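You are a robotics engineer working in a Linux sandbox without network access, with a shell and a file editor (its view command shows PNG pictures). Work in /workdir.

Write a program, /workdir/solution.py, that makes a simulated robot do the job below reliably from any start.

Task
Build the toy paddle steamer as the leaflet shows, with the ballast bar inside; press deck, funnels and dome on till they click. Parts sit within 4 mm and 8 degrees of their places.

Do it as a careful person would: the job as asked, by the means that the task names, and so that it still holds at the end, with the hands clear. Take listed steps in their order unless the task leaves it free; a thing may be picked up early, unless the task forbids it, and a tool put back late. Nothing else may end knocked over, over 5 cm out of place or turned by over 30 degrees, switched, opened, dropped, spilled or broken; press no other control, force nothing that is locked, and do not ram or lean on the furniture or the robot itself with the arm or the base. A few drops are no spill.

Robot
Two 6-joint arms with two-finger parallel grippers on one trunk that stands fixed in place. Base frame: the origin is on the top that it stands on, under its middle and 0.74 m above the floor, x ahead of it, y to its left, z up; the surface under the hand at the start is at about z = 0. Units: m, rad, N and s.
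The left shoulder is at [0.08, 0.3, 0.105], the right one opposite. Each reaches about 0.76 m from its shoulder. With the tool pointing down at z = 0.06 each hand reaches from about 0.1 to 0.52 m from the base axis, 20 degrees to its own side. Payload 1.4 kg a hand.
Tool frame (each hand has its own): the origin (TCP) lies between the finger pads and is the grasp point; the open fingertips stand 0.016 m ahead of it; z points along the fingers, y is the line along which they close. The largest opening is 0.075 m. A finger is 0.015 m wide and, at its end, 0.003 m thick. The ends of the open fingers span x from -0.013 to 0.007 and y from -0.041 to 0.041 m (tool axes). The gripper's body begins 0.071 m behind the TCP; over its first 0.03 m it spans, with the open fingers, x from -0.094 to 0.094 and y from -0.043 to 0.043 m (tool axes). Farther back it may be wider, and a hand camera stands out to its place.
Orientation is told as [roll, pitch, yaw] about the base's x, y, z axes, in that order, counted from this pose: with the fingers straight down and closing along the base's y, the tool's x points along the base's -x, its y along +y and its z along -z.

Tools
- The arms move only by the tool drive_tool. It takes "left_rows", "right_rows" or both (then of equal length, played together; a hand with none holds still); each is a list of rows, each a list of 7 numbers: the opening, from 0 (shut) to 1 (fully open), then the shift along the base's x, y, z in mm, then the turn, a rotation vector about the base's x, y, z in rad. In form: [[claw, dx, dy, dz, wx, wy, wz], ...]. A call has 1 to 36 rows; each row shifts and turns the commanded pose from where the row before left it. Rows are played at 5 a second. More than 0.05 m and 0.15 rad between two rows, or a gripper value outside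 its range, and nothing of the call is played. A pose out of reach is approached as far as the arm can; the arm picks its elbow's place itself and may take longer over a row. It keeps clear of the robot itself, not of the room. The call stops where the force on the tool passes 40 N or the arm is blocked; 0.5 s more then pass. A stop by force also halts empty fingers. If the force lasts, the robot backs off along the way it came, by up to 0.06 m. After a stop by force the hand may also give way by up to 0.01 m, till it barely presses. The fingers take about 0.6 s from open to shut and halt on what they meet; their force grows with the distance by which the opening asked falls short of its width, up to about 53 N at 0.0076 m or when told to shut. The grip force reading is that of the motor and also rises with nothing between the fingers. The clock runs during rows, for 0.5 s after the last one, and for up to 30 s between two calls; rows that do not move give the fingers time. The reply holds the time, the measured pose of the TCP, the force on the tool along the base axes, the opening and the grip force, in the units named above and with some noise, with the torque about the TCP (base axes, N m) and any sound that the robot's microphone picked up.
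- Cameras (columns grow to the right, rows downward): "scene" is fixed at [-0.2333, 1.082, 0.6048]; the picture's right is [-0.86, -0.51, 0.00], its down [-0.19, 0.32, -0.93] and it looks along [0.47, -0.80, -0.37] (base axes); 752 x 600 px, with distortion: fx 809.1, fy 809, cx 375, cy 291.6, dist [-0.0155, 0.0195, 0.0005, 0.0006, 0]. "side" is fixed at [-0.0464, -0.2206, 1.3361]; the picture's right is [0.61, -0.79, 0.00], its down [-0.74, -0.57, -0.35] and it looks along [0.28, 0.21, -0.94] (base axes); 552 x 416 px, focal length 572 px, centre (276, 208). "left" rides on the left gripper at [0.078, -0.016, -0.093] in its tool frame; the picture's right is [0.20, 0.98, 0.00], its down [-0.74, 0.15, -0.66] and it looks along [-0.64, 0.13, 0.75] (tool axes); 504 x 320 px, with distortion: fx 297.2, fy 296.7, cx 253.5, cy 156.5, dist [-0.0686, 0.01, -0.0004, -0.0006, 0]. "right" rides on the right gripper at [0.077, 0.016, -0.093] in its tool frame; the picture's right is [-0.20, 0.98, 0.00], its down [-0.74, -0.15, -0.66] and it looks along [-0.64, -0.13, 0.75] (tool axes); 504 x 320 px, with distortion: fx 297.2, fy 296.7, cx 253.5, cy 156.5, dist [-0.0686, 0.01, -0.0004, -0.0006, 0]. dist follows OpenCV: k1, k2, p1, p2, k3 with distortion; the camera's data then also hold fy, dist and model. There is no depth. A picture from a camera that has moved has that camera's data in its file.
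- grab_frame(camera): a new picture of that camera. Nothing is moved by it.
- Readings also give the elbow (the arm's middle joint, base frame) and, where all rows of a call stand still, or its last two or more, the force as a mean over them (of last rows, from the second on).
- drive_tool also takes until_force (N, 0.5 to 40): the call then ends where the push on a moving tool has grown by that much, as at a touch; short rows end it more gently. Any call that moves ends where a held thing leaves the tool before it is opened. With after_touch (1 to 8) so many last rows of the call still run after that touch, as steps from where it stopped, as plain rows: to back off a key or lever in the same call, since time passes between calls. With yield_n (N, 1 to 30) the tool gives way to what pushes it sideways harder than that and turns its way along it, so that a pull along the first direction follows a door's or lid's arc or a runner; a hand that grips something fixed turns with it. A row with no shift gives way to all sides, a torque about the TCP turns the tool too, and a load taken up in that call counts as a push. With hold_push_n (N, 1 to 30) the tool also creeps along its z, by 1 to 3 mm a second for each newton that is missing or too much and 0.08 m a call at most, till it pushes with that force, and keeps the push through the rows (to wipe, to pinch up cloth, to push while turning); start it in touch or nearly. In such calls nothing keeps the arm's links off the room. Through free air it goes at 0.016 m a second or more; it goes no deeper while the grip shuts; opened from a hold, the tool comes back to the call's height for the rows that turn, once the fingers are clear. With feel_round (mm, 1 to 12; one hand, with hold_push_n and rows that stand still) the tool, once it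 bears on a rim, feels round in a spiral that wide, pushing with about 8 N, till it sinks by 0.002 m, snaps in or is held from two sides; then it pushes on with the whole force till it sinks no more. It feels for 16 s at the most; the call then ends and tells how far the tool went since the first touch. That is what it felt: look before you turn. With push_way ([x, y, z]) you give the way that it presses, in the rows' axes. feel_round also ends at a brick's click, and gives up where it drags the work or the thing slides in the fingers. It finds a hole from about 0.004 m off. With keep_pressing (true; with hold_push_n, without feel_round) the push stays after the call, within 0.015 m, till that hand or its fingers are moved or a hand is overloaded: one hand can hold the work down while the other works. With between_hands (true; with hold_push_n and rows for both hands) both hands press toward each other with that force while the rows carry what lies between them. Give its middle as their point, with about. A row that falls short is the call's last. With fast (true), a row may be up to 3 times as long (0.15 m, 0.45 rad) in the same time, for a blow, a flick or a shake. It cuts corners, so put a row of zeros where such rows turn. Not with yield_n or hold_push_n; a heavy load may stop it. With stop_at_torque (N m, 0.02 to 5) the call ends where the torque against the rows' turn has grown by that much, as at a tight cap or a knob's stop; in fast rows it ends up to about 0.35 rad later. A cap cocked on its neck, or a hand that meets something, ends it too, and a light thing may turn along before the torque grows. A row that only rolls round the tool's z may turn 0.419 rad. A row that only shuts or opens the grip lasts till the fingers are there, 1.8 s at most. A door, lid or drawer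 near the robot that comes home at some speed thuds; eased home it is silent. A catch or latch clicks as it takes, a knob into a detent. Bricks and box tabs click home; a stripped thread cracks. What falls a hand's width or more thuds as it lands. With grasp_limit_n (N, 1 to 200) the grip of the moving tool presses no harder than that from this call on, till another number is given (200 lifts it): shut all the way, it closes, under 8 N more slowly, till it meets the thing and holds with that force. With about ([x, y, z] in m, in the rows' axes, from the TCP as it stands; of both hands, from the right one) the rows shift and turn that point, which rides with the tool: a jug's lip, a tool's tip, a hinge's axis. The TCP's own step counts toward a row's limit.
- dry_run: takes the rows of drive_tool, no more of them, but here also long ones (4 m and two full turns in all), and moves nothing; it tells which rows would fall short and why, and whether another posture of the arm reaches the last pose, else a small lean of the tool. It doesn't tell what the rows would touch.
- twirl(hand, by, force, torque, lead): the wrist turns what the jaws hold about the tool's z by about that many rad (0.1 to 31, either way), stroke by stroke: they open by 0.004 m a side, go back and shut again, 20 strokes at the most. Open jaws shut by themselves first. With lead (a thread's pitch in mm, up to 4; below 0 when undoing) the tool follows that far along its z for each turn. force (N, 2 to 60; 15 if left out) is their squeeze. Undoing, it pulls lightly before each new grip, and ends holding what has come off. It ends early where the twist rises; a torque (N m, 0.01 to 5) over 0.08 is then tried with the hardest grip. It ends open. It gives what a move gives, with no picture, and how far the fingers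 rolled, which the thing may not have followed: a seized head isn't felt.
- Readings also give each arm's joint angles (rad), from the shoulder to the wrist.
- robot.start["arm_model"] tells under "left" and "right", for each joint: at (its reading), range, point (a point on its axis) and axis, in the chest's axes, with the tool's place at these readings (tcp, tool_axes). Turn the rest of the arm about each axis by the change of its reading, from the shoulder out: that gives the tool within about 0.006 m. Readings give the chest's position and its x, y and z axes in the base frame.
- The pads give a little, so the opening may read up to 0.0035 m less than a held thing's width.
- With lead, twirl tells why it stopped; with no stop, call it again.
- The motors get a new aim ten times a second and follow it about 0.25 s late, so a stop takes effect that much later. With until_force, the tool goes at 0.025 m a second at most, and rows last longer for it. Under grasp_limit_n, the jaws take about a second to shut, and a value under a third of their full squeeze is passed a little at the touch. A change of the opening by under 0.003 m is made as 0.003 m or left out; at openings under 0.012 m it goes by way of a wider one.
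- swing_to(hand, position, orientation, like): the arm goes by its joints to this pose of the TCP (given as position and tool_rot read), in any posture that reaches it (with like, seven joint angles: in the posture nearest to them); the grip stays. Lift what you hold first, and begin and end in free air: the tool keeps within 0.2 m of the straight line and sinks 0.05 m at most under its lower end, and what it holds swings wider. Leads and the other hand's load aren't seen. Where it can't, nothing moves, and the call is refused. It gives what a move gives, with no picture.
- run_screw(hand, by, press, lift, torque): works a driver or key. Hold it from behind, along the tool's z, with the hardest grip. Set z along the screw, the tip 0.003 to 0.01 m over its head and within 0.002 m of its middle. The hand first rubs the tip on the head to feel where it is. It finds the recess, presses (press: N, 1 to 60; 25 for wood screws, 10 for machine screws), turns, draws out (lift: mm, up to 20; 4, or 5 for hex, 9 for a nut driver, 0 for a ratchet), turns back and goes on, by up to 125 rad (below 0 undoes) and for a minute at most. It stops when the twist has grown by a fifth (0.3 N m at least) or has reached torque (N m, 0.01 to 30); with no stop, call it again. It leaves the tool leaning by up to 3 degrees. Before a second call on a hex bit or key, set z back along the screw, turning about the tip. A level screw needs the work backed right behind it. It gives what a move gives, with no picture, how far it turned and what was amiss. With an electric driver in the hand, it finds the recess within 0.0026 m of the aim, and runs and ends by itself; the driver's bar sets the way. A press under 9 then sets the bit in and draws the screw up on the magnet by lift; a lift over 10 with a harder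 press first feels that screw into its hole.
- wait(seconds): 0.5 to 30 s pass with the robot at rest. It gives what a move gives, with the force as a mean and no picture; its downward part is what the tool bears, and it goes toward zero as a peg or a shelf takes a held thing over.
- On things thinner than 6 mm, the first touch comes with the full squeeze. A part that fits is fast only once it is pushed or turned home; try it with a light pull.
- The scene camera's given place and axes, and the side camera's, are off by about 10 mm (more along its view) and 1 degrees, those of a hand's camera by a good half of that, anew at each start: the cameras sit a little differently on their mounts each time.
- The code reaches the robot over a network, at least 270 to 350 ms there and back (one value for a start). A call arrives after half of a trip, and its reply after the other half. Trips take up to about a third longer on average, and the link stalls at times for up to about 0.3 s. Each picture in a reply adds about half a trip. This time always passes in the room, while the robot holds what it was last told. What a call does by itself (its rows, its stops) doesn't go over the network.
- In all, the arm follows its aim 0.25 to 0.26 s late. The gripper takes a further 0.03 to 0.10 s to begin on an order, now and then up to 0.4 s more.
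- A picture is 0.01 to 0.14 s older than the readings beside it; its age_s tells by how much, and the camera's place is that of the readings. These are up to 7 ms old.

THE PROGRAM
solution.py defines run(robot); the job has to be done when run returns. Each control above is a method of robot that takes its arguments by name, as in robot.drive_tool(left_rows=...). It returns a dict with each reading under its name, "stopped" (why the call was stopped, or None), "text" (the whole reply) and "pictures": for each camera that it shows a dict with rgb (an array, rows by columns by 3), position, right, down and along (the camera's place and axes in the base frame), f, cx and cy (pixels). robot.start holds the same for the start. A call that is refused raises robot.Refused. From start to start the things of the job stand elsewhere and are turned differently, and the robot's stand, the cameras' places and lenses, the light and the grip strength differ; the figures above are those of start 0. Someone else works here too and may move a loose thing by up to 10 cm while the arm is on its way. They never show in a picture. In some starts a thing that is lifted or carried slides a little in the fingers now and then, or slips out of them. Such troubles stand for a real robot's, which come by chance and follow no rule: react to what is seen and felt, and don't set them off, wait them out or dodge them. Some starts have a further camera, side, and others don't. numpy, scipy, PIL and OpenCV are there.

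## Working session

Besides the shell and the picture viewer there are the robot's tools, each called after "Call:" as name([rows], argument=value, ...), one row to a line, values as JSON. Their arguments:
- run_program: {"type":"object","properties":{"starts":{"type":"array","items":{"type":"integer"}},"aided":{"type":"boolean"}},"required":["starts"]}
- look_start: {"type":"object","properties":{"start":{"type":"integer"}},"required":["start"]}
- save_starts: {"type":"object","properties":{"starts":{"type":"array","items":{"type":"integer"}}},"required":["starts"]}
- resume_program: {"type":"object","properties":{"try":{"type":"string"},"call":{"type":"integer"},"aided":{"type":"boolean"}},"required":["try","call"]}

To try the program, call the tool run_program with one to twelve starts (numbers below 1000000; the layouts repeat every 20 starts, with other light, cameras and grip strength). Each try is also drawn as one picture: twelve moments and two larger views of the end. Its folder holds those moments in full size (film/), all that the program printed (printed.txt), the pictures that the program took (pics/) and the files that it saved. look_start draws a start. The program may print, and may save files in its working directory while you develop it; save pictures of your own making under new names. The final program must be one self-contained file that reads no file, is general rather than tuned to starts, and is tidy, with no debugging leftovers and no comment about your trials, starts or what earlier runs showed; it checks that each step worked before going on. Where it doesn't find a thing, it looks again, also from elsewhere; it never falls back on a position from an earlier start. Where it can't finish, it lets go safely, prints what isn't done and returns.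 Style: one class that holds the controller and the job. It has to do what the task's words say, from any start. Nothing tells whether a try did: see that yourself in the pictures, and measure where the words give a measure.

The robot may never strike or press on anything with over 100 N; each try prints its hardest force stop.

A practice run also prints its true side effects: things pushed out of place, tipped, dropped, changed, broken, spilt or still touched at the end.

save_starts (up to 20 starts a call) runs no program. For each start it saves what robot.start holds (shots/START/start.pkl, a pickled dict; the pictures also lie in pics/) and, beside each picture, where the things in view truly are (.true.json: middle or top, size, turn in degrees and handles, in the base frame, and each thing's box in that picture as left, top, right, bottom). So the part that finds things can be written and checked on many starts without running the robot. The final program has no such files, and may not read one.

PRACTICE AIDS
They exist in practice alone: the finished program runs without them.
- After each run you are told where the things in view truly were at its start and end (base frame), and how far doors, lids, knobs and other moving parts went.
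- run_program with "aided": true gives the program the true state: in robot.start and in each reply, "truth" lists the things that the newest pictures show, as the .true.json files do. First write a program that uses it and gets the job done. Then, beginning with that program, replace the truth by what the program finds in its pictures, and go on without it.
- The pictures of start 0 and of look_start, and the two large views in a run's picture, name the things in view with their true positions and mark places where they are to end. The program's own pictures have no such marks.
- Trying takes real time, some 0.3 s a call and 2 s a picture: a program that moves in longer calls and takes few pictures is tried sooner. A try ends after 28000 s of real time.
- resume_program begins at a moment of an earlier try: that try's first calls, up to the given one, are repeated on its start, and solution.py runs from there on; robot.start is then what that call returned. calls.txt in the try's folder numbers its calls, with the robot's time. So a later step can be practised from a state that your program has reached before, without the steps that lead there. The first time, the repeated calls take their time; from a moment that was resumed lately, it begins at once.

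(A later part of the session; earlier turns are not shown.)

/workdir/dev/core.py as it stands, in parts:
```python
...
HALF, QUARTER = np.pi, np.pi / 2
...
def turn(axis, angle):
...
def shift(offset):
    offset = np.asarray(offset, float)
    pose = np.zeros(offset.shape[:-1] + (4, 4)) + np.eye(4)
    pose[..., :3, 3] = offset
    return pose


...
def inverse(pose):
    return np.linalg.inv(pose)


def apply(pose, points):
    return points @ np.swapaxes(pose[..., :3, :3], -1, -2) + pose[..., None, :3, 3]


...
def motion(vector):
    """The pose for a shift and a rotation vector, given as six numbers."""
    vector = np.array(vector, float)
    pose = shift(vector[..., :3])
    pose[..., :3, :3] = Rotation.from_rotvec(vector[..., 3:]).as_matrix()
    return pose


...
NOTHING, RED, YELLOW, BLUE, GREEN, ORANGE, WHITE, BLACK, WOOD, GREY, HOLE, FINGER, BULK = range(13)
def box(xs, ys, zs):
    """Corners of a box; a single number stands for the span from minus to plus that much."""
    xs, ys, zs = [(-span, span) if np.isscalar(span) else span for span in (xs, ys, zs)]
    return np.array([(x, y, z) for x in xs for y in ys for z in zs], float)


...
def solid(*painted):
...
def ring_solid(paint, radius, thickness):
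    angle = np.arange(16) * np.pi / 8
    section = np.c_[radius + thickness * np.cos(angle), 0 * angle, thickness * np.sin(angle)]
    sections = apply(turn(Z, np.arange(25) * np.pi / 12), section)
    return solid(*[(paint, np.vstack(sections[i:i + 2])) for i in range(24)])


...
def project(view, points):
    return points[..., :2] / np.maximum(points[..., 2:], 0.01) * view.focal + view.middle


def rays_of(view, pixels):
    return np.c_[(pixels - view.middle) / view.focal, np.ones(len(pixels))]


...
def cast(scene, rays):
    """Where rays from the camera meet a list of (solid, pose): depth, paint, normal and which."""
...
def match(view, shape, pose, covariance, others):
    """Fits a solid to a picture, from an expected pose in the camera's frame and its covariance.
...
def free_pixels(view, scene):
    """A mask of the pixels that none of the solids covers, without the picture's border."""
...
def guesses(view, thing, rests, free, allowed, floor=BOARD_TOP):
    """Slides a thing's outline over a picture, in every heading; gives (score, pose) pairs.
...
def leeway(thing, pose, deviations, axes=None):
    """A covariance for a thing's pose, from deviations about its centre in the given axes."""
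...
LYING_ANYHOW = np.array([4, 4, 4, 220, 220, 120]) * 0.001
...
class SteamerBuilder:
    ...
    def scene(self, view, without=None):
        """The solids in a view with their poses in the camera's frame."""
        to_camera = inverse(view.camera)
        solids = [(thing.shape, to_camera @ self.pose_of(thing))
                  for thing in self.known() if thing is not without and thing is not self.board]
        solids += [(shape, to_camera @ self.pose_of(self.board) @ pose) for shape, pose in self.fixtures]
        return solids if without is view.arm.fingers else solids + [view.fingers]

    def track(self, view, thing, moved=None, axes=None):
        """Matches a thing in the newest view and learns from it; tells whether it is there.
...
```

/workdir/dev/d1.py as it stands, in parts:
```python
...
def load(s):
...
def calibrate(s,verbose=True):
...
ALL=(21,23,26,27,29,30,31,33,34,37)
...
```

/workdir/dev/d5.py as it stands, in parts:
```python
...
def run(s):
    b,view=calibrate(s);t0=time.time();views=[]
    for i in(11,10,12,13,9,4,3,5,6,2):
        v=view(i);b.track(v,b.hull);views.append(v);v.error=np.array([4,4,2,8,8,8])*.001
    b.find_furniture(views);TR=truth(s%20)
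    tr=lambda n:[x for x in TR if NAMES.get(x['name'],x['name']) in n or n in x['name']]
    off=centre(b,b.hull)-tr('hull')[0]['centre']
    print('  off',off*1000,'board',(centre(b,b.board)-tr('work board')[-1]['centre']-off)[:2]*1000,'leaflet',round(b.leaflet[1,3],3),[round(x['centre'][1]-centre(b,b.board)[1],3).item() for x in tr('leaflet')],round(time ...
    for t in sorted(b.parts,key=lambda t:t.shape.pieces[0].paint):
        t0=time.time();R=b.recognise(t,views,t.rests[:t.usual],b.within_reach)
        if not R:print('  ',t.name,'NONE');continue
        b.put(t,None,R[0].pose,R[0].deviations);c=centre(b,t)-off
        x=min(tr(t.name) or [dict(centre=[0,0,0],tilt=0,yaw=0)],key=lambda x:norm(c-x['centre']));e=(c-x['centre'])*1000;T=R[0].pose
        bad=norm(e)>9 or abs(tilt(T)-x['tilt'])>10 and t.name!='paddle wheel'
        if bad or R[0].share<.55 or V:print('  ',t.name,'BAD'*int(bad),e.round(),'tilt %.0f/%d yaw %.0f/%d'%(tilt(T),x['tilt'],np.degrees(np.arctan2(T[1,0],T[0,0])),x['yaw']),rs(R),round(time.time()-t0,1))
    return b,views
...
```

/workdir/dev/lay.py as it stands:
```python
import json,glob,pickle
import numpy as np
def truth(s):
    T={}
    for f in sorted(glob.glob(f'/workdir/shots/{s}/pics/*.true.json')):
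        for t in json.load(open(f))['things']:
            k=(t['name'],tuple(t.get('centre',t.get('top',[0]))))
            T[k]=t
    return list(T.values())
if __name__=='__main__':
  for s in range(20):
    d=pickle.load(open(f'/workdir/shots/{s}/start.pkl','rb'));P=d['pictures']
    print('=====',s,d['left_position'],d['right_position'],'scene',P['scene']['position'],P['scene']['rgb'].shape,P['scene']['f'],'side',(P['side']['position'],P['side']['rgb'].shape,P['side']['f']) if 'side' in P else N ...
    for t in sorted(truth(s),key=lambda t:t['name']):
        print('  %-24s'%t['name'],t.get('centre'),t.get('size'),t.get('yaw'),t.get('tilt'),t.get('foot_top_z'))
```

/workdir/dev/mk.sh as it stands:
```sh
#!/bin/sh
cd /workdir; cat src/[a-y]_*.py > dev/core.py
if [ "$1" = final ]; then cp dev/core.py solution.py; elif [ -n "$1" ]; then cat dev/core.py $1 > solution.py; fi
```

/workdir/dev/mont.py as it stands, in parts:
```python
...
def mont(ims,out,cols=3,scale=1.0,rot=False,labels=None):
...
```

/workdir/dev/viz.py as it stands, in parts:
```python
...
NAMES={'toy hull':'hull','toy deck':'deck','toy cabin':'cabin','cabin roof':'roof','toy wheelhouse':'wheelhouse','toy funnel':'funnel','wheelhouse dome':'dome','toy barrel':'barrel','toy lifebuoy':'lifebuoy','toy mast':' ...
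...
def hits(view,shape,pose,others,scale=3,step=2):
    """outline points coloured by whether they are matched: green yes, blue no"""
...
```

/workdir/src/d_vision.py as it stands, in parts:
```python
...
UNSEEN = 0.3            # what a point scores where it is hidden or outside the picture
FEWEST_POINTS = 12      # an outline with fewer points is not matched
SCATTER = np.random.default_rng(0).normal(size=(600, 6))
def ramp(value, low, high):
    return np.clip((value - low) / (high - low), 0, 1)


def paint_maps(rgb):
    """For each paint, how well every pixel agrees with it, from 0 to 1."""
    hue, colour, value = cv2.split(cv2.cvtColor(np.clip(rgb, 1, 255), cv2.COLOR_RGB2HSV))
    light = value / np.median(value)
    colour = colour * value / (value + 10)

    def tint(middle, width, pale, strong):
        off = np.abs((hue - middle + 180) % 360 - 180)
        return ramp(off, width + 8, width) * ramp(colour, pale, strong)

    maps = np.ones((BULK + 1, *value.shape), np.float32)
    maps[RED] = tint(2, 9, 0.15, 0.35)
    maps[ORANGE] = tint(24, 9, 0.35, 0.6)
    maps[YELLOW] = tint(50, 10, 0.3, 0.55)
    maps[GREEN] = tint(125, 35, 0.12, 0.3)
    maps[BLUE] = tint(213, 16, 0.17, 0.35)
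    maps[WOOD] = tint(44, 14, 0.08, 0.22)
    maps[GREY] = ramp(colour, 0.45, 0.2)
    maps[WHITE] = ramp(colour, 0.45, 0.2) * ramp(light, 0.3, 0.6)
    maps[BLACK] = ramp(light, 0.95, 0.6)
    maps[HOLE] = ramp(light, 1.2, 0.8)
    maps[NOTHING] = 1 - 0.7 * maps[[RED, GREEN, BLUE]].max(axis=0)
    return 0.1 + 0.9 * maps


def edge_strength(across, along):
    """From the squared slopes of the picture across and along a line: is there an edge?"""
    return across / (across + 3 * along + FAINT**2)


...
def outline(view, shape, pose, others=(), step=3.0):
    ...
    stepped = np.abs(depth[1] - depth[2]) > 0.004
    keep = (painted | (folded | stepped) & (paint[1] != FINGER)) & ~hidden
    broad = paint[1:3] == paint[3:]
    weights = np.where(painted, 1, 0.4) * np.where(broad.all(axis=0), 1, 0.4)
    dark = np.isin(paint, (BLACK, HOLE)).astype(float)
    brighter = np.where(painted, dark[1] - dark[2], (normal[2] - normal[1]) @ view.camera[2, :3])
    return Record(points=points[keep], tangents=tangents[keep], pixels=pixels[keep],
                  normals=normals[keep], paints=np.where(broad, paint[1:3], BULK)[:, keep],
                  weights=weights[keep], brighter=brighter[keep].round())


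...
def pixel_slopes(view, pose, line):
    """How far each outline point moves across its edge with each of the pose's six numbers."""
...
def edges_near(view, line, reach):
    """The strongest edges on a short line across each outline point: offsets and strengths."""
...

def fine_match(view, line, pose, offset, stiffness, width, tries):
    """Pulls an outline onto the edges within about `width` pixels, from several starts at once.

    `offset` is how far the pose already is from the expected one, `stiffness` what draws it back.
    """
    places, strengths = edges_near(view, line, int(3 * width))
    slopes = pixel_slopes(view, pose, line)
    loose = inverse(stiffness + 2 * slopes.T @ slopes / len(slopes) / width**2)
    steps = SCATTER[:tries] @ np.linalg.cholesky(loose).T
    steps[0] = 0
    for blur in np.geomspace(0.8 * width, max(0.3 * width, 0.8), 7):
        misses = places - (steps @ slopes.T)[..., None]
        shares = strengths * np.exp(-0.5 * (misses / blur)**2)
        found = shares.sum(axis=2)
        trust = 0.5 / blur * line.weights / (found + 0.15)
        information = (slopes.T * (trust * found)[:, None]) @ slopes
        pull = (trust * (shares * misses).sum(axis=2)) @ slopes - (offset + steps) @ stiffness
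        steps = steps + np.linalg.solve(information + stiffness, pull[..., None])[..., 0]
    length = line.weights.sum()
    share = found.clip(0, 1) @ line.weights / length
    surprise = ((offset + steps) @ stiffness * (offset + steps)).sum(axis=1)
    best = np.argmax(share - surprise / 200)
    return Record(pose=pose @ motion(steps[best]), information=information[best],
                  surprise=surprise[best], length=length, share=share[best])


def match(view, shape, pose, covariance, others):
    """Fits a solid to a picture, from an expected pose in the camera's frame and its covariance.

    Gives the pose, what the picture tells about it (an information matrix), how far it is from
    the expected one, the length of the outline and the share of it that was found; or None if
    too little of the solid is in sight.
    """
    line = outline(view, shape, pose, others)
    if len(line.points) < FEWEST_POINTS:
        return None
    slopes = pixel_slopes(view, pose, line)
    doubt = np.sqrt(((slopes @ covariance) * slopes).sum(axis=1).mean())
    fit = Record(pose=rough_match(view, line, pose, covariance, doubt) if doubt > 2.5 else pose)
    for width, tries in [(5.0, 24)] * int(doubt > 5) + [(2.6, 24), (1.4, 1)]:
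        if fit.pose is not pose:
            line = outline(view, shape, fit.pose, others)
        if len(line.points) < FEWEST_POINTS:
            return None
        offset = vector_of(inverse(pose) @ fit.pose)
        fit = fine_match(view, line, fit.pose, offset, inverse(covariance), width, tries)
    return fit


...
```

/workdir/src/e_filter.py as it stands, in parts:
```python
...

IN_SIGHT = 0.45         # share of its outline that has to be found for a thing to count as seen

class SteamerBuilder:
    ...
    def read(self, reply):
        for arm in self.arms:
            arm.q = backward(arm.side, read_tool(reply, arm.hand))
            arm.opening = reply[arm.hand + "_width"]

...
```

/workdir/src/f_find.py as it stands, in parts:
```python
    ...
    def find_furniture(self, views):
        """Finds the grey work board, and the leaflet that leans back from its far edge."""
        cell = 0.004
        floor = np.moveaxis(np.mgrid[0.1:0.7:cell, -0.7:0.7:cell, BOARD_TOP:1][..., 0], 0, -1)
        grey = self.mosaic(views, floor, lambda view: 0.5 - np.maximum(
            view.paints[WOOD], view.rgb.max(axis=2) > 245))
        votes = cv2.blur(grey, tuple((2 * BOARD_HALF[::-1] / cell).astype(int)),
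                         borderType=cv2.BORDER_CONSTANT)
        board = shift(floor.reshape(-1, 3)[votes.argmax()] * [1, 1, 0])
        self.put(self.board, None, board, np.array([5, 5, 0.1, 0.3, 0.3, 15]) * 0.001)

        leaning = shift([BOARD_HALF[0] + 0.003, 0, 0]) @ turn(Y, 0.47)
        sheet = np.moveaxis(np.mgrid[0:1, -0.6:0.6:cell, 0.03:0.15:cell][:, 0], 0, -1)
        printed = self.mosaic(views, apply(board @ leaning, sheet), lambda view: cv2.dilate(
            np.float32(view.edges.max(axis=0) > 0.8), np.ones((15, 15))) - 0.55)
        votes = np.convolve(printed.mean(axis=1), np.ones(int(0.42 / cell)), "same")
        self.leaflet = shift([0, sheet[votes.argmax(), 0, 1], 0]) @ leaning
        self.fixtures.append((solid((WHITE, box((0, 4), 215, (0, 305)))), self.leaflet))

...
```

View /workdir/v/a.png

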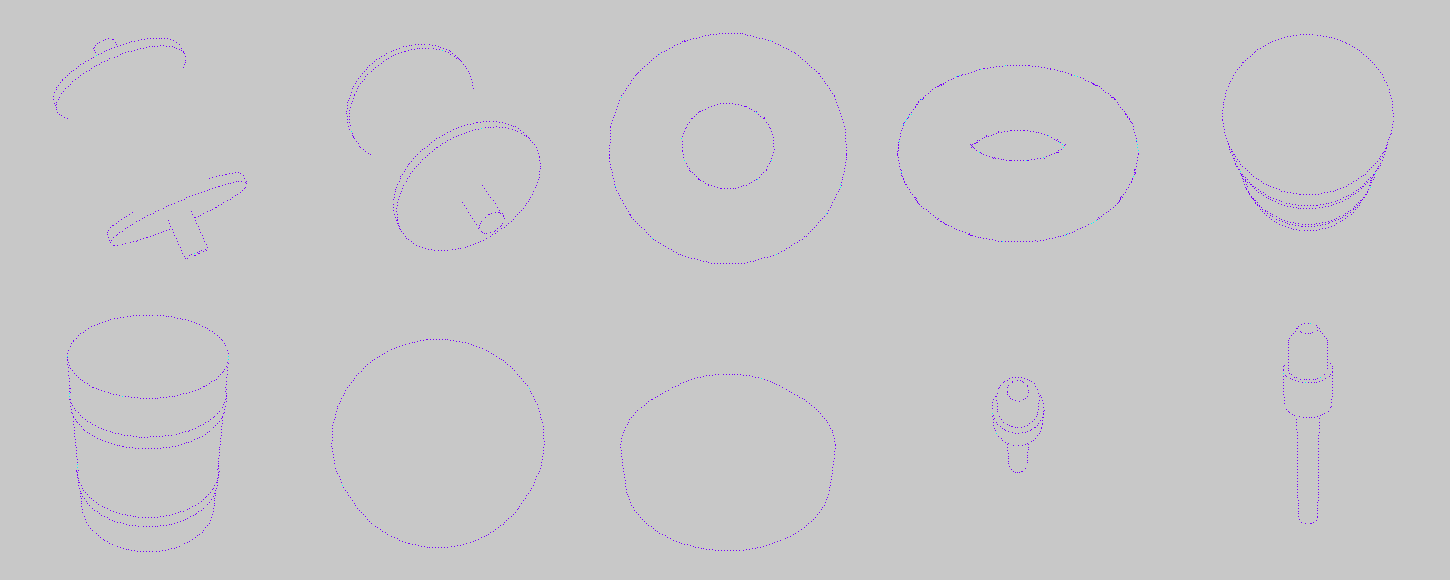

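```bash
cd /workdir/dev && export OMP_NUM_THREADS=1 && cat > d3.py <<'EOF'
from d1 import *
ims=[]
b,view=calibrate(23);t=b.parts[3]
for i in (10,9):
    v=view(i)
    G=sorted(guesses(v,t,t.rests,free_pixels(v,b.scene(v)),lambda p:np.ones(len(p),bool)),key=lambda g:-g[0])
    print([round(float(g[0]),2) for g in G[:8]],[len(l.points) for l in t.shape.sketches.values()])
    f=match(v,t.shape,inverse(v.camera)@G[0][1],leeway(t,G[0][1],LYING_ANYHOW),[]);print(f.share,f.surprise,f.length)
    ims.append(hits(v,t.shape,f.pose,[],10,1))
    u,w=project(v,f.pose[:3,3]).astype(int);print(cv2.cvtColor(v.rgb,cv2.COLOR_RGB2HSV)[w,u:u+18:2].T)
mont(ims,'../v/a.png',5,1)
EOF
python3 d3.py
```

```text
23 0.78/3 0.82/7 | [0.61:115 0.60:79] 0.67/5 0.67/10 0.69/3 0.62/3 0.72/7 0.67/11 4.1
[0.4, 0.24, 0.23, 0.07, 0.07, 0.06, 0.04, 0.04] [64, 58, 59, 61, 57, 67, 58]
0.49370455094645127 9.092039733382112 70.12
[[ 20.39  18.99  19.38  22.07  24.6   26.06  28.46  32.55  36.06]
 [  1.01   0.95   0.88   0.8    0.68   0.6    0.55   0.51   0.43]
 [ 35.61  60.53 115.48 169.97 210.28 221.77 211.06 179.49 173.58]]
[0.74, 0.31, 0.11, 0.08, 0.02, 0.01] [64, 58, 59, 61, 57, 67, 58, 54]
0.5404002132637666 1.300137631958617 51.0
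[[ 25.97  26.21  21.14  26.21  29.18  31.09  31.36  29.83  31.41]
 [  0.77   0.78   0.95   0.89   0.76   0.71   0.77   0.73   0.53]
 [ 33.48  32.26  42.35 124.33 214.33 238.84 230.01 193.22 150.08]]
```

View /workdir/v/a.png

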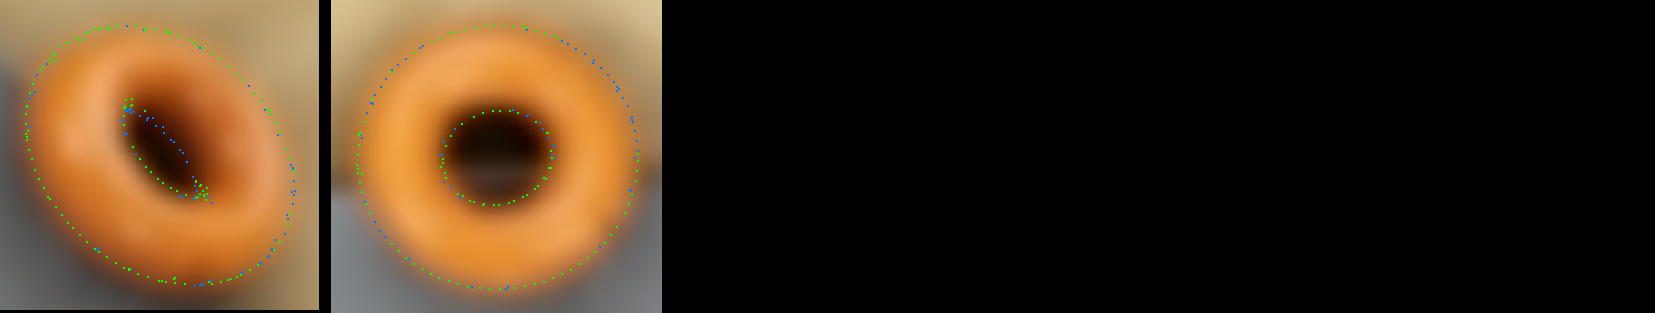

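```bash
cd /workdir && export OMP_NUM_THREADS=1 && python3 - <<'EOF'
s=open('src/b_parts.py').read()
s=s.replace("""    sections = apply(turn(Z, np.arange(25) * np.pi / 12), section)
    return solid(*[(paint, np.vstack(sections[i:i + 2])) for i in range(24)])
""","""    sections = apply(turn(Z, np.arange(26) * np.pi / 12), section)
    ring = solid(*[(paint, np.vstack(sections[i:i + 3])) for i in range(24)])
    once = np.unique(ring.ends.mean(axis=1).round(6), axis=0, return_index=True)[1]
    smooth = once[~ring.sharp[once]]
    ring.ends, ring.beside, ring.sharp = ring.ends[smooth], ring.beside[smooth], ring.sharp[smooth]
    return ring
""")
open('src/b_parts.py','w').write(s)
s=open('src/d_vision.py').read()
s=s.replace("""weights=weights[keep], brighter=brighter[keep].round())""","""weights=weights[keep], brighter=brighter[keep].round(),
                  outward=((owner[1] == 0) * 1.0 - (owner[2] == 0))[keep])""")
a=s.index("def fine_match(");b=s.index("def match(")
s=s[:a]+'''def fine_match(view, line, pose, offset, stiffness, width, tries):
    """Pulls an outline onto the edges within about `width` pixels, from several starts at once.

    `offset` is how far the pose already is from the expected one, `stiffness` what draws it back.
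    Shading makes a thing look a little fatter or thinner; that is a seventh unknown.
    """
    places, strengths = edges_near(view, line, int(3 * width))
    slopes = np.c_[pixel_slopes(view, pose, line), line.outward]
    offset, stiffness = np.r_[offset, 0], block_diag(stiffness, SWELLING**-2)
    loose = inverse(stiffness + 2 * slopes.T @ slopes / len(slopes) / width**2)
    steps = SCATTER[:tries, :6] @ np.linalg.cholesky(loose).T[:6]
    steps[0] = 0
    for blur in np.geomspace(0.8 * width, max(0.3 * width, 0.8), 7):
        misses = places - (steps @ slopes.T)[..., None]
        shares = strengths * np.exp(-0.5 * (misses / blur)**2)
        found = shares.sum(axis=2)
        trust = 0.5 / blur * line.weights / (found + 0.15)
        information = (slopes.T * (trust * found)[:, None]) @ slopes
        pull = (trust * (shares * misses).sum(axis=2)) @ slopes - (offset + steps) @ stiffness
        steps = steps + np.linalg.solve(information + stiffness, pull[..., None])[..., 0]
    length = line.weights.sum()
    share = (strengths * np.exp(-0.5 * misses**2)).sum(axis=2).clip(0, 0.7) @ line.weights / (0.7 * length)
    surprise = ((offset + steps) @ stiffness * (offset + steps)).sum(axis=1)
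    best = np.argmax(share - surprise / 200)
    told, mixed = information[best, :6, :6], information[best, 6, :6]
    told = told - np.outer(mixed, mixed) / (information[best, 6, 6] + stiffness[6, 6])
    return Record(pose=pose @ motion(steps[best, :6]), information=told, surprise=surprise[best],
                  length=length, share=share[best])


'''+s[b:]
s=s.replace("FEWEST_POINTS = 12 ","SWELLING = 0.4          # pixels by which an outline may seem too wide or too narrow\nFEWEST_POINTS = 12 ")
open('src/d_vision.py','w').write(s)
s=open('src/e_filter.py').read()
s=s.replace("IN_SIGHT = 0.45","IN_SIGHT = 0.52")
open('src/e_filter.py','w').write(s)
EOF
sh dev/mk.sh; cd dev; sed -i 's/R\[0\].share<.55/R[0].share<.65/' d5.py; python3 d5.py 21 23 26 27 29 > /tmp/a.txt & python3 d5.py 30 31 33 34 37; wait; cat /tmp/a.txt
```

```text
30 0.78/4 0.83/7 | [0.88:269 0.54:16] 0.87/4 0.90/6 0.76/9 0.85/2 0.89/2 0.86/7 3.6
  off [-13.85   2.41   0.03] board [ 0.85 -0.41] leaflet -0.032 [-0.023] 1.0
31 0.93/3 0.83/6 | [0.74:138 0.52:1] 0.71/1 0.82/6 0.80/13 0.84/7 0.77/2 0.82/14 3.1
  off [-4.15  5.27  0.03] board [1.15 0.73] leaflet 0.016 [-0.006] 0.9
   paddle wheel  [-5. -0. -0.] tilt 92/11 yaw 91/-90 [0.62:21t] 1.1
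33 0.90/1 0.95/7 | [0.87:312 0.52:4] 0.80/2 0.81/2 0.81/7 0.74/1 0.88/5 0.85/13 3.2
  off [-5.24  0.99  0.03] board [-186.76  123.01] leaflet -0.008 [-0.014] 0.8
   mast BAD [ 274. -108.   49.] tilt 6/0 yaw 0/0 [0.68:18t] 0.1
34 0.82/1 0.81/8 | [0.84:280 0.63:94] 0.82/0 0.86/5 0.91/3 0.79/3 0.92/6 0.90/6 3.2
  off [-7.56 -1.38  0.03] board [-1.44  3.38] leaflet 0.056 [0.071] 0.8
   wheelhouse BAD [-1.  0. -1.] tilt 12/0 yaw 18/-73 [0.87:64t] 1.6
37 0.90/4 0.80/1 | [0.80:155 0.68:73] 0.80/1 0.87/5 0.89/6 0.85/3 0.88/6 0.83/6 2.7
  off [-4.95  1.39  0.03] board [-2.05  2.61] leaflet 0.004 [] 0.8
   mast  [-1.  1.  0.] tilt 5/0 yaw 0/-90 [0.65:12t] 0.1
   wheelhouse BAD [-1.  0. -3.] tilt 14/0 yaw 34/-146 [0.84:38t] 1.8
21 0.83/6 0.82/3 | [0.83:235 0.58:38] 0.83/1 0.83/7 0.65/5 0.76/2 0.90/9 0.86/9 3.3
  off [4.5  0.19 0.03] board [0.5  1.81] leaflet -0.016 [-0.025] 0.9
   lifebuoy  [ 6. -2.  3.] tilt 21/19 yaw -1/20 [0.63:10t] 0.2
23 0.83/3 0.89/7 | [0.82:205 0.76:134] 0.85/5 0.85/7 0.85/4 0.86/3 0.88/6 0.88/8 3.1
  off [ 4.84 -0.45  0.03] board [0.16 4.45] leaflet -0.004 [] 0.9
   lifebuoy BAD [-0.  0.  0.] tilt 5/28 yaw -0/143 [0.70:20t] 0.2
26 0.86/5 0.89/3 | [0.83:232 0.65:78] 0.84/6 0.87/12 0.76/5 0.88/2 0.91/4 0.86/10 3.8
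  off [ 8.9  -4.23  0.03] board [0.1  4.23] leaflet 0.004 [-0.0] 1.0
   lifebuoy BAD [ 176. -351.   13.] tilt 6/0 yaw 0/0 [0.91:53t] 0.3
27 0.88/8 0.78/3 | [0.80:284 0.64:122] 0.87/4 0.84/23 0.78/6 0.88/1 0.93/5 0.89/10 4.3
  off [ 2.2  -4.45  0.03] board [0.8  2.45] leaflet -0.06 [-0.063] 1.1
   paddle wheel  [ 1.  1. -2.] tilt 90/11 yaw 89/-90 [0.64:20t] 1.6
   mast  [-1.  3. -0.] tilt 4/0 yaw 0/-90 [0.57:6t] 0.1
   lifebuoy NONE
   ballast bar BAD [306. -29.   6.] tilt 21/90 yaw 88/99 [0.60:17t] 6.6
29 0.86/3 0.78/1 | [0.78:209 0.62:75] 0.72/3 0.84/6 0.88/6 0.75/3 0.90/11 0.87/5 3.0
  off [-6.26  0.62  0.03] board [1.26 1.38] leaflet 0.0 [-0.002] 0.8
   paddle wheel  [-1. -0. -3.] tilt 99/11 yaw 88/-90 [0.61:13t 0.53:3t] 0.9
```

```bash
cd /workdir/dev && export OMP_NUM_THREADS=1 && cat > d3.py <<'EOF'
from d1 import *
import collections
St=collections.defaultdict(list);ims=[]
ex=lambda v:-np.log(1-np.clip(v,1,255)/270)
for s in ALL:
    G=pickle.load(open(f'gt{s}.pkl','rb'));b,view=load(s);named={t.name:t for t in b.things};o=[]
    for i in(0,1):v=view(i);b.track(v,v.arm.fingers)
    for i in G['cams']:
        v=view(i);v.camera=G['cams'][i][3];names=list(G['things']);sc=[(named[n].shape,inverse(v.camera)@T) for n,T in G['things'].items()]
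        for x in truth(s%20):
            n=NAMES.get(x['name'])
            if n in('lifebuoy','dome','paddle wheel') and n not in names:
                t=named[n];names.append(n);sc.append((t.shape,inverse(v.camera)@shift(x['centre'])@turn(Z,QUARTER)@t.rests[0]@shift(-t.shape.centre)))
        names.append('table');sc.append((solid((WOOD,box((130,210),200,(-1,0)))),inverse(v.camera)));sc.append(v.fingers)
        px=np.argwhere(np.ones((160,252)))[:,::-1]*2;d,pa,no,ow=cast(sc,rays_of(v,px));lab=(ow*20+pa).reshape(160,252).astype(np.float32)
        core_=(cv2.erode(lab,np.ones((3,3)))==cv2.dilate(lab,np.ones((3,3)))).ravel();rgb=v.rgb[::2,::2].reshape(-1,3)*v.arm.grey
        hsv=cv2.cvtColor(np.float32(ex(rgb)/ex(v.arm.grey*140))[None],cv2.COLOR_RGB2HSV)[0];hsv[:,2]/=np.median(hsv[:,2]);hsv[:,0]=(hsv[:,0]+60)%360-60
        for k,n in enumerate(names):
            for p in np.unique(pa[core_&(ow==k)]):St[n,int(p),(s,v.arm.hand) if (s,v.arm.hand) in((27,'right'),(37,'left'),(33,'right')) and n in('lifebuoy','table','paddle wheel','dome','cabin','wheelhouse','roof') else ()].append(hsv[core_&(ow==k)&(pa==p)])
for k in sorted(St):
    A=np.vstack(St[k])
    if len(A)>20:print(*k,len(A),np.percentile(A[:,0],[5,20,50,80,95]).round(),*[np.percentile(A[:,j],[5,20,50,80,95]) for j in(1,2)])
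EOF
python3 d3.py
```

```text
ballast bar 9 () 3320 [ 22.  37.  46. 215. 242.] [0.01 0.04 0.09 0.15 0.2 ] [0.46 0.64 0.87 1.52 2.21]
barrel 4 () 1149 [116. 128. 131. 132. 133.] [0.27 0.58 0.72 0.75 0.78] [0.34 0.87 1.06 1.34 2.03]
cabin 6 () 12889 [ 35.  46. 183. 216. 234.] [0.02 0.04 0.07 0.11 0.14] [1.26 1.84 2.27 2.66 3.01]
cabin 6 (33, 'right') 165 [ 33.  39. 140. 205. 208.] [0.02 0.04 0.08 0.15 0.18] [0.92 1.19 1.65 2.11 2.31]
cabin 6 (37, 'left') 2136 [15. 18. 24. 35. 63.] [0.09 0.14 0.22 0.32 0.37] [2.18 2.26 2.49 2.82 2.87]
cabin 7 () 69 [208. 212. 214. 218. 220.] [0.21 0.45 0.5  0.58 0.6 ] [0.11 0.14 0.16 0.18 0.2 ]
deck 6 () 535 [ 28.  33.  38.  55. 206.] [0.02 0.06 0.16 0.28 0.4 ] [0.95 1.25 1.71 2.27 2.85]
deck 7 () 282 [ 18.  30.  34.  40. 168.] [0.03 0.07 0.22 0.5  0.64] [0.12 0.16 0.2  0.26 0.34]
deck 8 () 35837 [26. 34. 36. 38. 41.] [0.48 0.53 0.59 0.63 0.68] [1.11 1.42 1.71 2.04 2.38]
dome 1 () 3260 [1. 2. 2. 3. 3.] [0.63 0.78 0.85 0.88 0.9 ] [0.83 1.26 1.56 1.95 2.45]
dome 1 (27, 'right') 393 [-5.  1.  2.  3.  3.] [0.22 0.71 0.84 0.88 0.9 ] [0.81 1.04 1.52 2.   2.22]
dome 1 (33, 'right') 423 [2. 2. 3. 3. 7.] [0.68 0.82 0.87 0.89 0.9 ] [0.71 1.06 1.35 1.6  1.98]
hull 1 () 279376 [1. 1. 2. 2. 3.] [0.77 0.85 0.89 0.92 0.96] [0.48 0.77 1.21 1.87 2.48]
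hull 10 () 201 [-0. -0.  1.  1.  2.] [0.93 0.95 0.97 0.98 0.98] [0.12 0.2  0.28 0.41 0.59]
hull 12 () 1573 [1. 1. 1. 2. 2.] [0.89 0.9  0.92 0.93 0.95] [0.72 0.85 1.02 1.19 1.36]
lifebuoy 5 () 954 [16. 17. 19. 21. 23.] [0.63 0.8  0.87 0.91 0.93] [0.68 1.3  1.78 2.22 2.71]
lifebuoy 5 (27, 'right') 170 [17. 19. 22. 38. 50.] [0.29 0.42 0.63 0.78 0.86] [0.56 1.02 1.69 2.21 2.26]
lifebuoy 5 (33, 'right') 157 [17. 19. 21. 22. 23.] [0.47 0.74 0.79 0.85 0.88] [0.59 1.12 1.49 1.85 2.27]
mast 2 () 930 [35. 37. 40. 44. 50.] [0.59 0.82 0.89 0.91 0.92] [0.91 1.21 1.58 1.99 2.62]
mast 3 () 1548 [ 31. 219. 221. 222. 225.] [0.43 0.63 0.75 0.81 0.85] [0.37 0.48 0.6  0.75 1.34]
paddle wheel 2 () 1134 [35. 37. 39. 41. 43.] [0.55 0.71 0.84 0.9  0.93] [0.52 0.75 1.04 1.63 2.3 ]
paddle wheel 2 (37, 'left') 180 [30. 33. 35. 37. 46.] [0.63 0.81 0.88 0.92 0.95] [0.45 0.7  1.01 1.51 2.87]
paddle wheel 12 () 13619 [32. 35. 38. 40. 42.] [0.77 0.87 0.94 0.98 0.99] [0.36 0.6  0.97 1.52 2.15]
paddle wheel 12 (27, 'right') 246 [37. 37. 38. 43. 54.] [0.58 0.74 0.93 0.94 0.95] [1.02 1.26 1.54 2.23 2.58]
paddle wheel 12 (33, 'right') 320 [34. 35. 37. 41. 42.] [0.81 0.87 0.93 0.98 0.99] [0.54 0.64 0.85 1.18 1.45]
paddle wheel 12 (37, 'left') 1767 [29. 31. 34. 38. 41.] [0.73 0.88 0.95 0.98 0.99] [0.32 0.52 1.07 1.84 2.76]
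roof 3 () 24479 [219. 219. 221. 222. 224.] [0.48 0.68 0.82 0.87 0.88] [0.86 1.21 1.45 1.77 2.21]
roof 3 (27, 'right') 2000 [220. 220. 221. 223. 225.] [0.66 0.73 0.84 0.87 0.89] [0.76 1.38 1.55 1.97 2.  ]
roof 3 (33, 'right') 2144 [220. 221. 221. 222. 223.] [0.49 0.64 0.82 0.86 0.89] [0.71 1.02 1.24 1.43 1.57]
roof 10 () 49 [219. 224. 226. 231. 238.] [0.77 0.83 0.89 0.95 0.97] [0.07 0.1  0.12 0.17 0.3 ]
table 8 () 122745 [30. 32. 34. 36. 40.] [0.38 0.47 0.52 0.56 0.6 ] [1.09 1.39 1.64 1.97 2.37]
table 8 (27, 'right') 10113 [ 31.  34.  37.  38. 196.] [0.07 0.51 0.56 0.59 0.62] [0.76 1.12 1.31 1.6  2.09]
table 8 (33, 'right') 10606 [32. 35. 38. 41. 43.] [0.32 0.4  0.51 0.57 0.61] [1.22 1.36 1.49 1.79 2.13]
table 8 (37, 'left') 4284 [21. 22. 25. 29. 45.] [0.17 0.56 0.61 0.64 0.67] [0.54 1.5  2.22 2.61 2.67]
wheelhouse 6 () 2607 [ 14.  27. 166. 217. 227.] [0.03 0.05 0.09 0.15 0.21] [0.57 1.19 2.01 2.72 3.19]
wheelhouse 7 () 81 [  2.  30. 208. 221. 258.] [0.03 0.07 0.16 0.35 0.43] [0.09 0.11 0.17 0.21 0.27]
work board 9 () 1281923 [  8. 192. 211. 222. 253.] [0.02 0.04 0.07 0.1  0.13] [0.41 0.65 0.87 1.06 1.3 ]
```

```bash
cd /workdir && export OMP_NUM_THREADS=1 && python3 - <<'EOF'
s=open('src/d_vision.py').read()
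a=s.index("def paint_maps(");b=s.index("def edge_strength(")
s=s[:a]+'''def paint_maps(rgb):
    """For each paint, how well every pixel agrees with it, from 0.1 to 1."""
    exposure = -np.log(1 - np.clip(rgb, 1, 255) / 270)
    hue, colour, value = cv2.split(cv2.cvtColor(exposure, cv2.COLOR_RGB2HSV))
    light = value / np.median(value)
    colour = colour * value / (value + 0.03)
    glare = 0.5 * ramp(value, 1.8, 2.4)

    def tint(middle, width, pale, strong):
        off = np.abs((hue - middle + 180) % 360 - 180)
        return np.maximum(ramp(off, width + 8, width) * ramp(colour, pale, strong), glare)

    maps = np.ones((BULK + 1, *value.shape), np.float32)
    maps[RED] = tint(0, 8, 0.2, 0.45)
    maps[ORANGE] = tint(19, 7, 0.4, 0.65)
    maps[YELLOW] = tint(42, 10, 0.45, 0.7)
    maps[GREEN] = tint(120, 35, 0.15, 0.35)
    maps[BLUE] = tint(219, 12, 0.22, 0.45)
    maps[WOOD] = tint(36, 9, 0.15, 0.35)
    maps[GREY] = ramp(colour, 0.55, 0.25)
    maps[WHITE] = maps[GREY] * ramp(light, 0.2, 0.45)
    maps[BLACK] = ramp(light, 0.9, 0.5)
    maps[HOLE] = ramp(light, 1.1, 0.7)
    maps[NOTHING] = 1 - 0.7 * (maps[[RED, GREEN, BLUE]].max(axis=0) - glare)
    return 0.1 + 0.9 * maps


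'''+s[b:]
open('src/d_vision.py','w').write(s)
s=open('src/f_find.py').read()
s=s.replace("""lambda view: 0.5 - np.maximum(
            view.paints[WOOD], view.rgb.max(axis=2) > 245))""","""lambda view: (view.paints[WOOD] < 0.4) - 0.5)""")
open('src/f_find.py','w').write(s)
EOF
sh dev/mk.sh; cd dev; sed -i 's/b,view=calibrate(s);/b,view=calibrate(s,V);/' d5.py; python3 d5.py 21 23 26 29 > /tmp/a.txt & python3 d5.py 30 31 33 34 37; wait; cat /tmp/a.txt; python3 -m cProfile -s tottime d5.py 27 | head -36 | cut -c1-150
```

```text
  off [-13.82   2.41   0.03] board [ 0.82 -0.41] leaflet -0.032 [-0.023] 0.8
   mast  [1. 1. 0.] tilt 6/0 yaw 0/-90 [0.65:23t] 0.1
  off [-4.2   5.18  0.03] board [1.2  0.82] leaflet 0.016 [-0.006] 1.1
   paddle wheel  [-4. -0.  0.] tilt 92/11 yaw 91/-90 [0.65:26t] 1.8
  off [-5.41  1.07  0.03] board [-186.59  122.93] leaflet -0.008 [-0.014] 0.9
   mast BAD [ 274. -108.   49.] tilt 6/0 yaw 0/0 [0.70:20t] 0.1
  off [-7.41 -1.34  0.03] board [-1.59  3.34] leaflet 0.056 [0.071] 0.9
   wheelhouse BAD [-1.  0. -1.] tilt 12/0 yaw 18/-73 [0.89:71t] 1.7
  off [-4.97  1.57  0.03] board [-2.03  2.43] leaflet 0.0 [] 0.7
   paddle wheel BAD [-4. -2. -9.] tilt 92/11 yaw 90/-90 [0.63:19t 0.52:2t 0.51:1t] 1.6
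   mast  [ 0.  1. -1.] tilt 0/0 yaw -0/-90 [0.56:6t] 0.1
   wheelhouse BAD [ 0.  1. -1.] tilt 17/0 yaw 33/-146 [0.88:47t] 1.3
   ballast bar BAD [-2. -2.  1.] tilt 100/15 yaw 141/142 [0.69:31t 0.67:27t 0.65:24t] 4.4
  off [4.6  0.22 0.03] board [0.4  1.78] leaflet -0.024 [-0.025] 0.8
   mast  [0. 0. 1.] tilt 9/0 yaw 0/-90 [0.64:12t] 0.1
  off [ 4.91 -0.56  0.03] board [0.09 4.56] leaflet -0.004 [] 0.9
   ballast bar BAD [-1.  2.  3.] tilt 101/23 yaw 24/25 [0.78:29t 0.78:29t 0.52:2] 5.3
  off [ 8.77 -4.35  0.03] board [0.23 4.35] leaflet 0.004 [-0.0] 0.8
   lifebuoy BAD [ 176. -351.   13.] tilt 5/0 yaw 0/0 [0.95:57t] 0.3
  off [-6.51  0.63  0.03] board [1.51 1.37] leaflet 0.004 [-0.002] 0.8
27 0.88/8 0.79/3 | [0.82:298 0.65:127] 0.87/4 0.83/24 0.84/7 0.86/1 0.93/5 0.89/11 3.4
  off [ 2.1  -4.4   0.03] board [0.9 2.4] leaflet -0.06 [-0.063] 0.8
   dome  [-4.  0. -1.] tilt 2/0 yaw -0/5 [0.91:48t] 0.1
   paddle wheel  [ 1.  0. -3.] tilt 96/11 yaw 88/-90 [0.60:13t] 1.4
   roof  [-0.  0. -6.] tilt 1/0 yaw -91/-90 [0.89:148t 0.79:107t] 0.8
   mast  [-2.  4. -0.] tilt 6/0 yaw 0/-90 [0.71:17t] 0.1
   barrel  [-4.  3. -0.] tilt 0/0 yaw -0/124 [0.79:24] 0.2
   lifebuoy NONE
   cabin  [ 1. -1. -0.] tilt 0/0 yaw 99/99 [0.85:167 0.78:134] 4.7
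   wheelhouse  [-1.  2.  0.] tilt 18/19 yaw 12/-169 [0.88:93t] 1.5
   rear funnel  [-2. -0. -0.] tilt 90/90 yaw 17/169 [0.83:62 0.83:62 0.85:42] 6.5
   front funnel  [-3.  2. -0.] tilt 90/90 yaw -131/-63 [0.85:42] 6.0
   deck  [ 1.  2. -0.] tilt 6/6 yaw -46/-46 [0.86:229t 0.65:91t] 4.1
   ballast bar BAD [  47. -267.    3.] tilt 92/90 yaw 134/99 [0.58:10t 0.52:3t 0.51:1] 5.9
         8585151 function calls (8557993 primitive calls) in 37.530 seconds

   Ordered by: internal time

   ncalls  tottime  percall  cumtime  percall filename:lineno(function)
      123    9.357    0.076   30.351    0.247 core.py:729(guesses)
   244201    3.026    0.000    3.026    0.000 {method 'take' of 'numpy.ndarray' objects}
    40766    2.842    0.000   10.839    0.000 core.py:589(support)
   326259    2.317    0.000    2.317    0.000 {method 'reduce' of 'numpy.ufunc' objects}
   163256    2.082    0.000    4.240    0.000 core.py:514(look_up)
    81744    1.952    0.000    4.454    0.000 core.py:507(cells_of)
   167332    1.687    0.000    1.687    0.000 _methods.py:98(_clip)
     3105    1.492    0.000    2.851    0.001 core.py:518(cast)
   137145    1.174    0.000    1.174    0.000 core.py:495(project)
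   147464    1.029    0.000    1.301    0.000 core.py:60(apply)
   277108    0.541    0.000    0.541    0.000 {method 'astype' of 'numpy.ndarray' objects}
    40442    0.501    0.000    4.043    0.000 core.py:702(sketch)
   109710    0.492    0.000    0.905    0.000 _linalg.py:2623(norm)
     2280    0.418    0.000    3.753    0.002 core.py:540(outline)
    42722    0.377    0.000    2.000    0.000 core.py:574(pixels_and_normals)
      602    0.355    0.001    0.355    0.001 {method 'argsort' of 'numpy.ndarray' objects}
     1533    0.340    0.000    0.340    0.000 {dilate}
```

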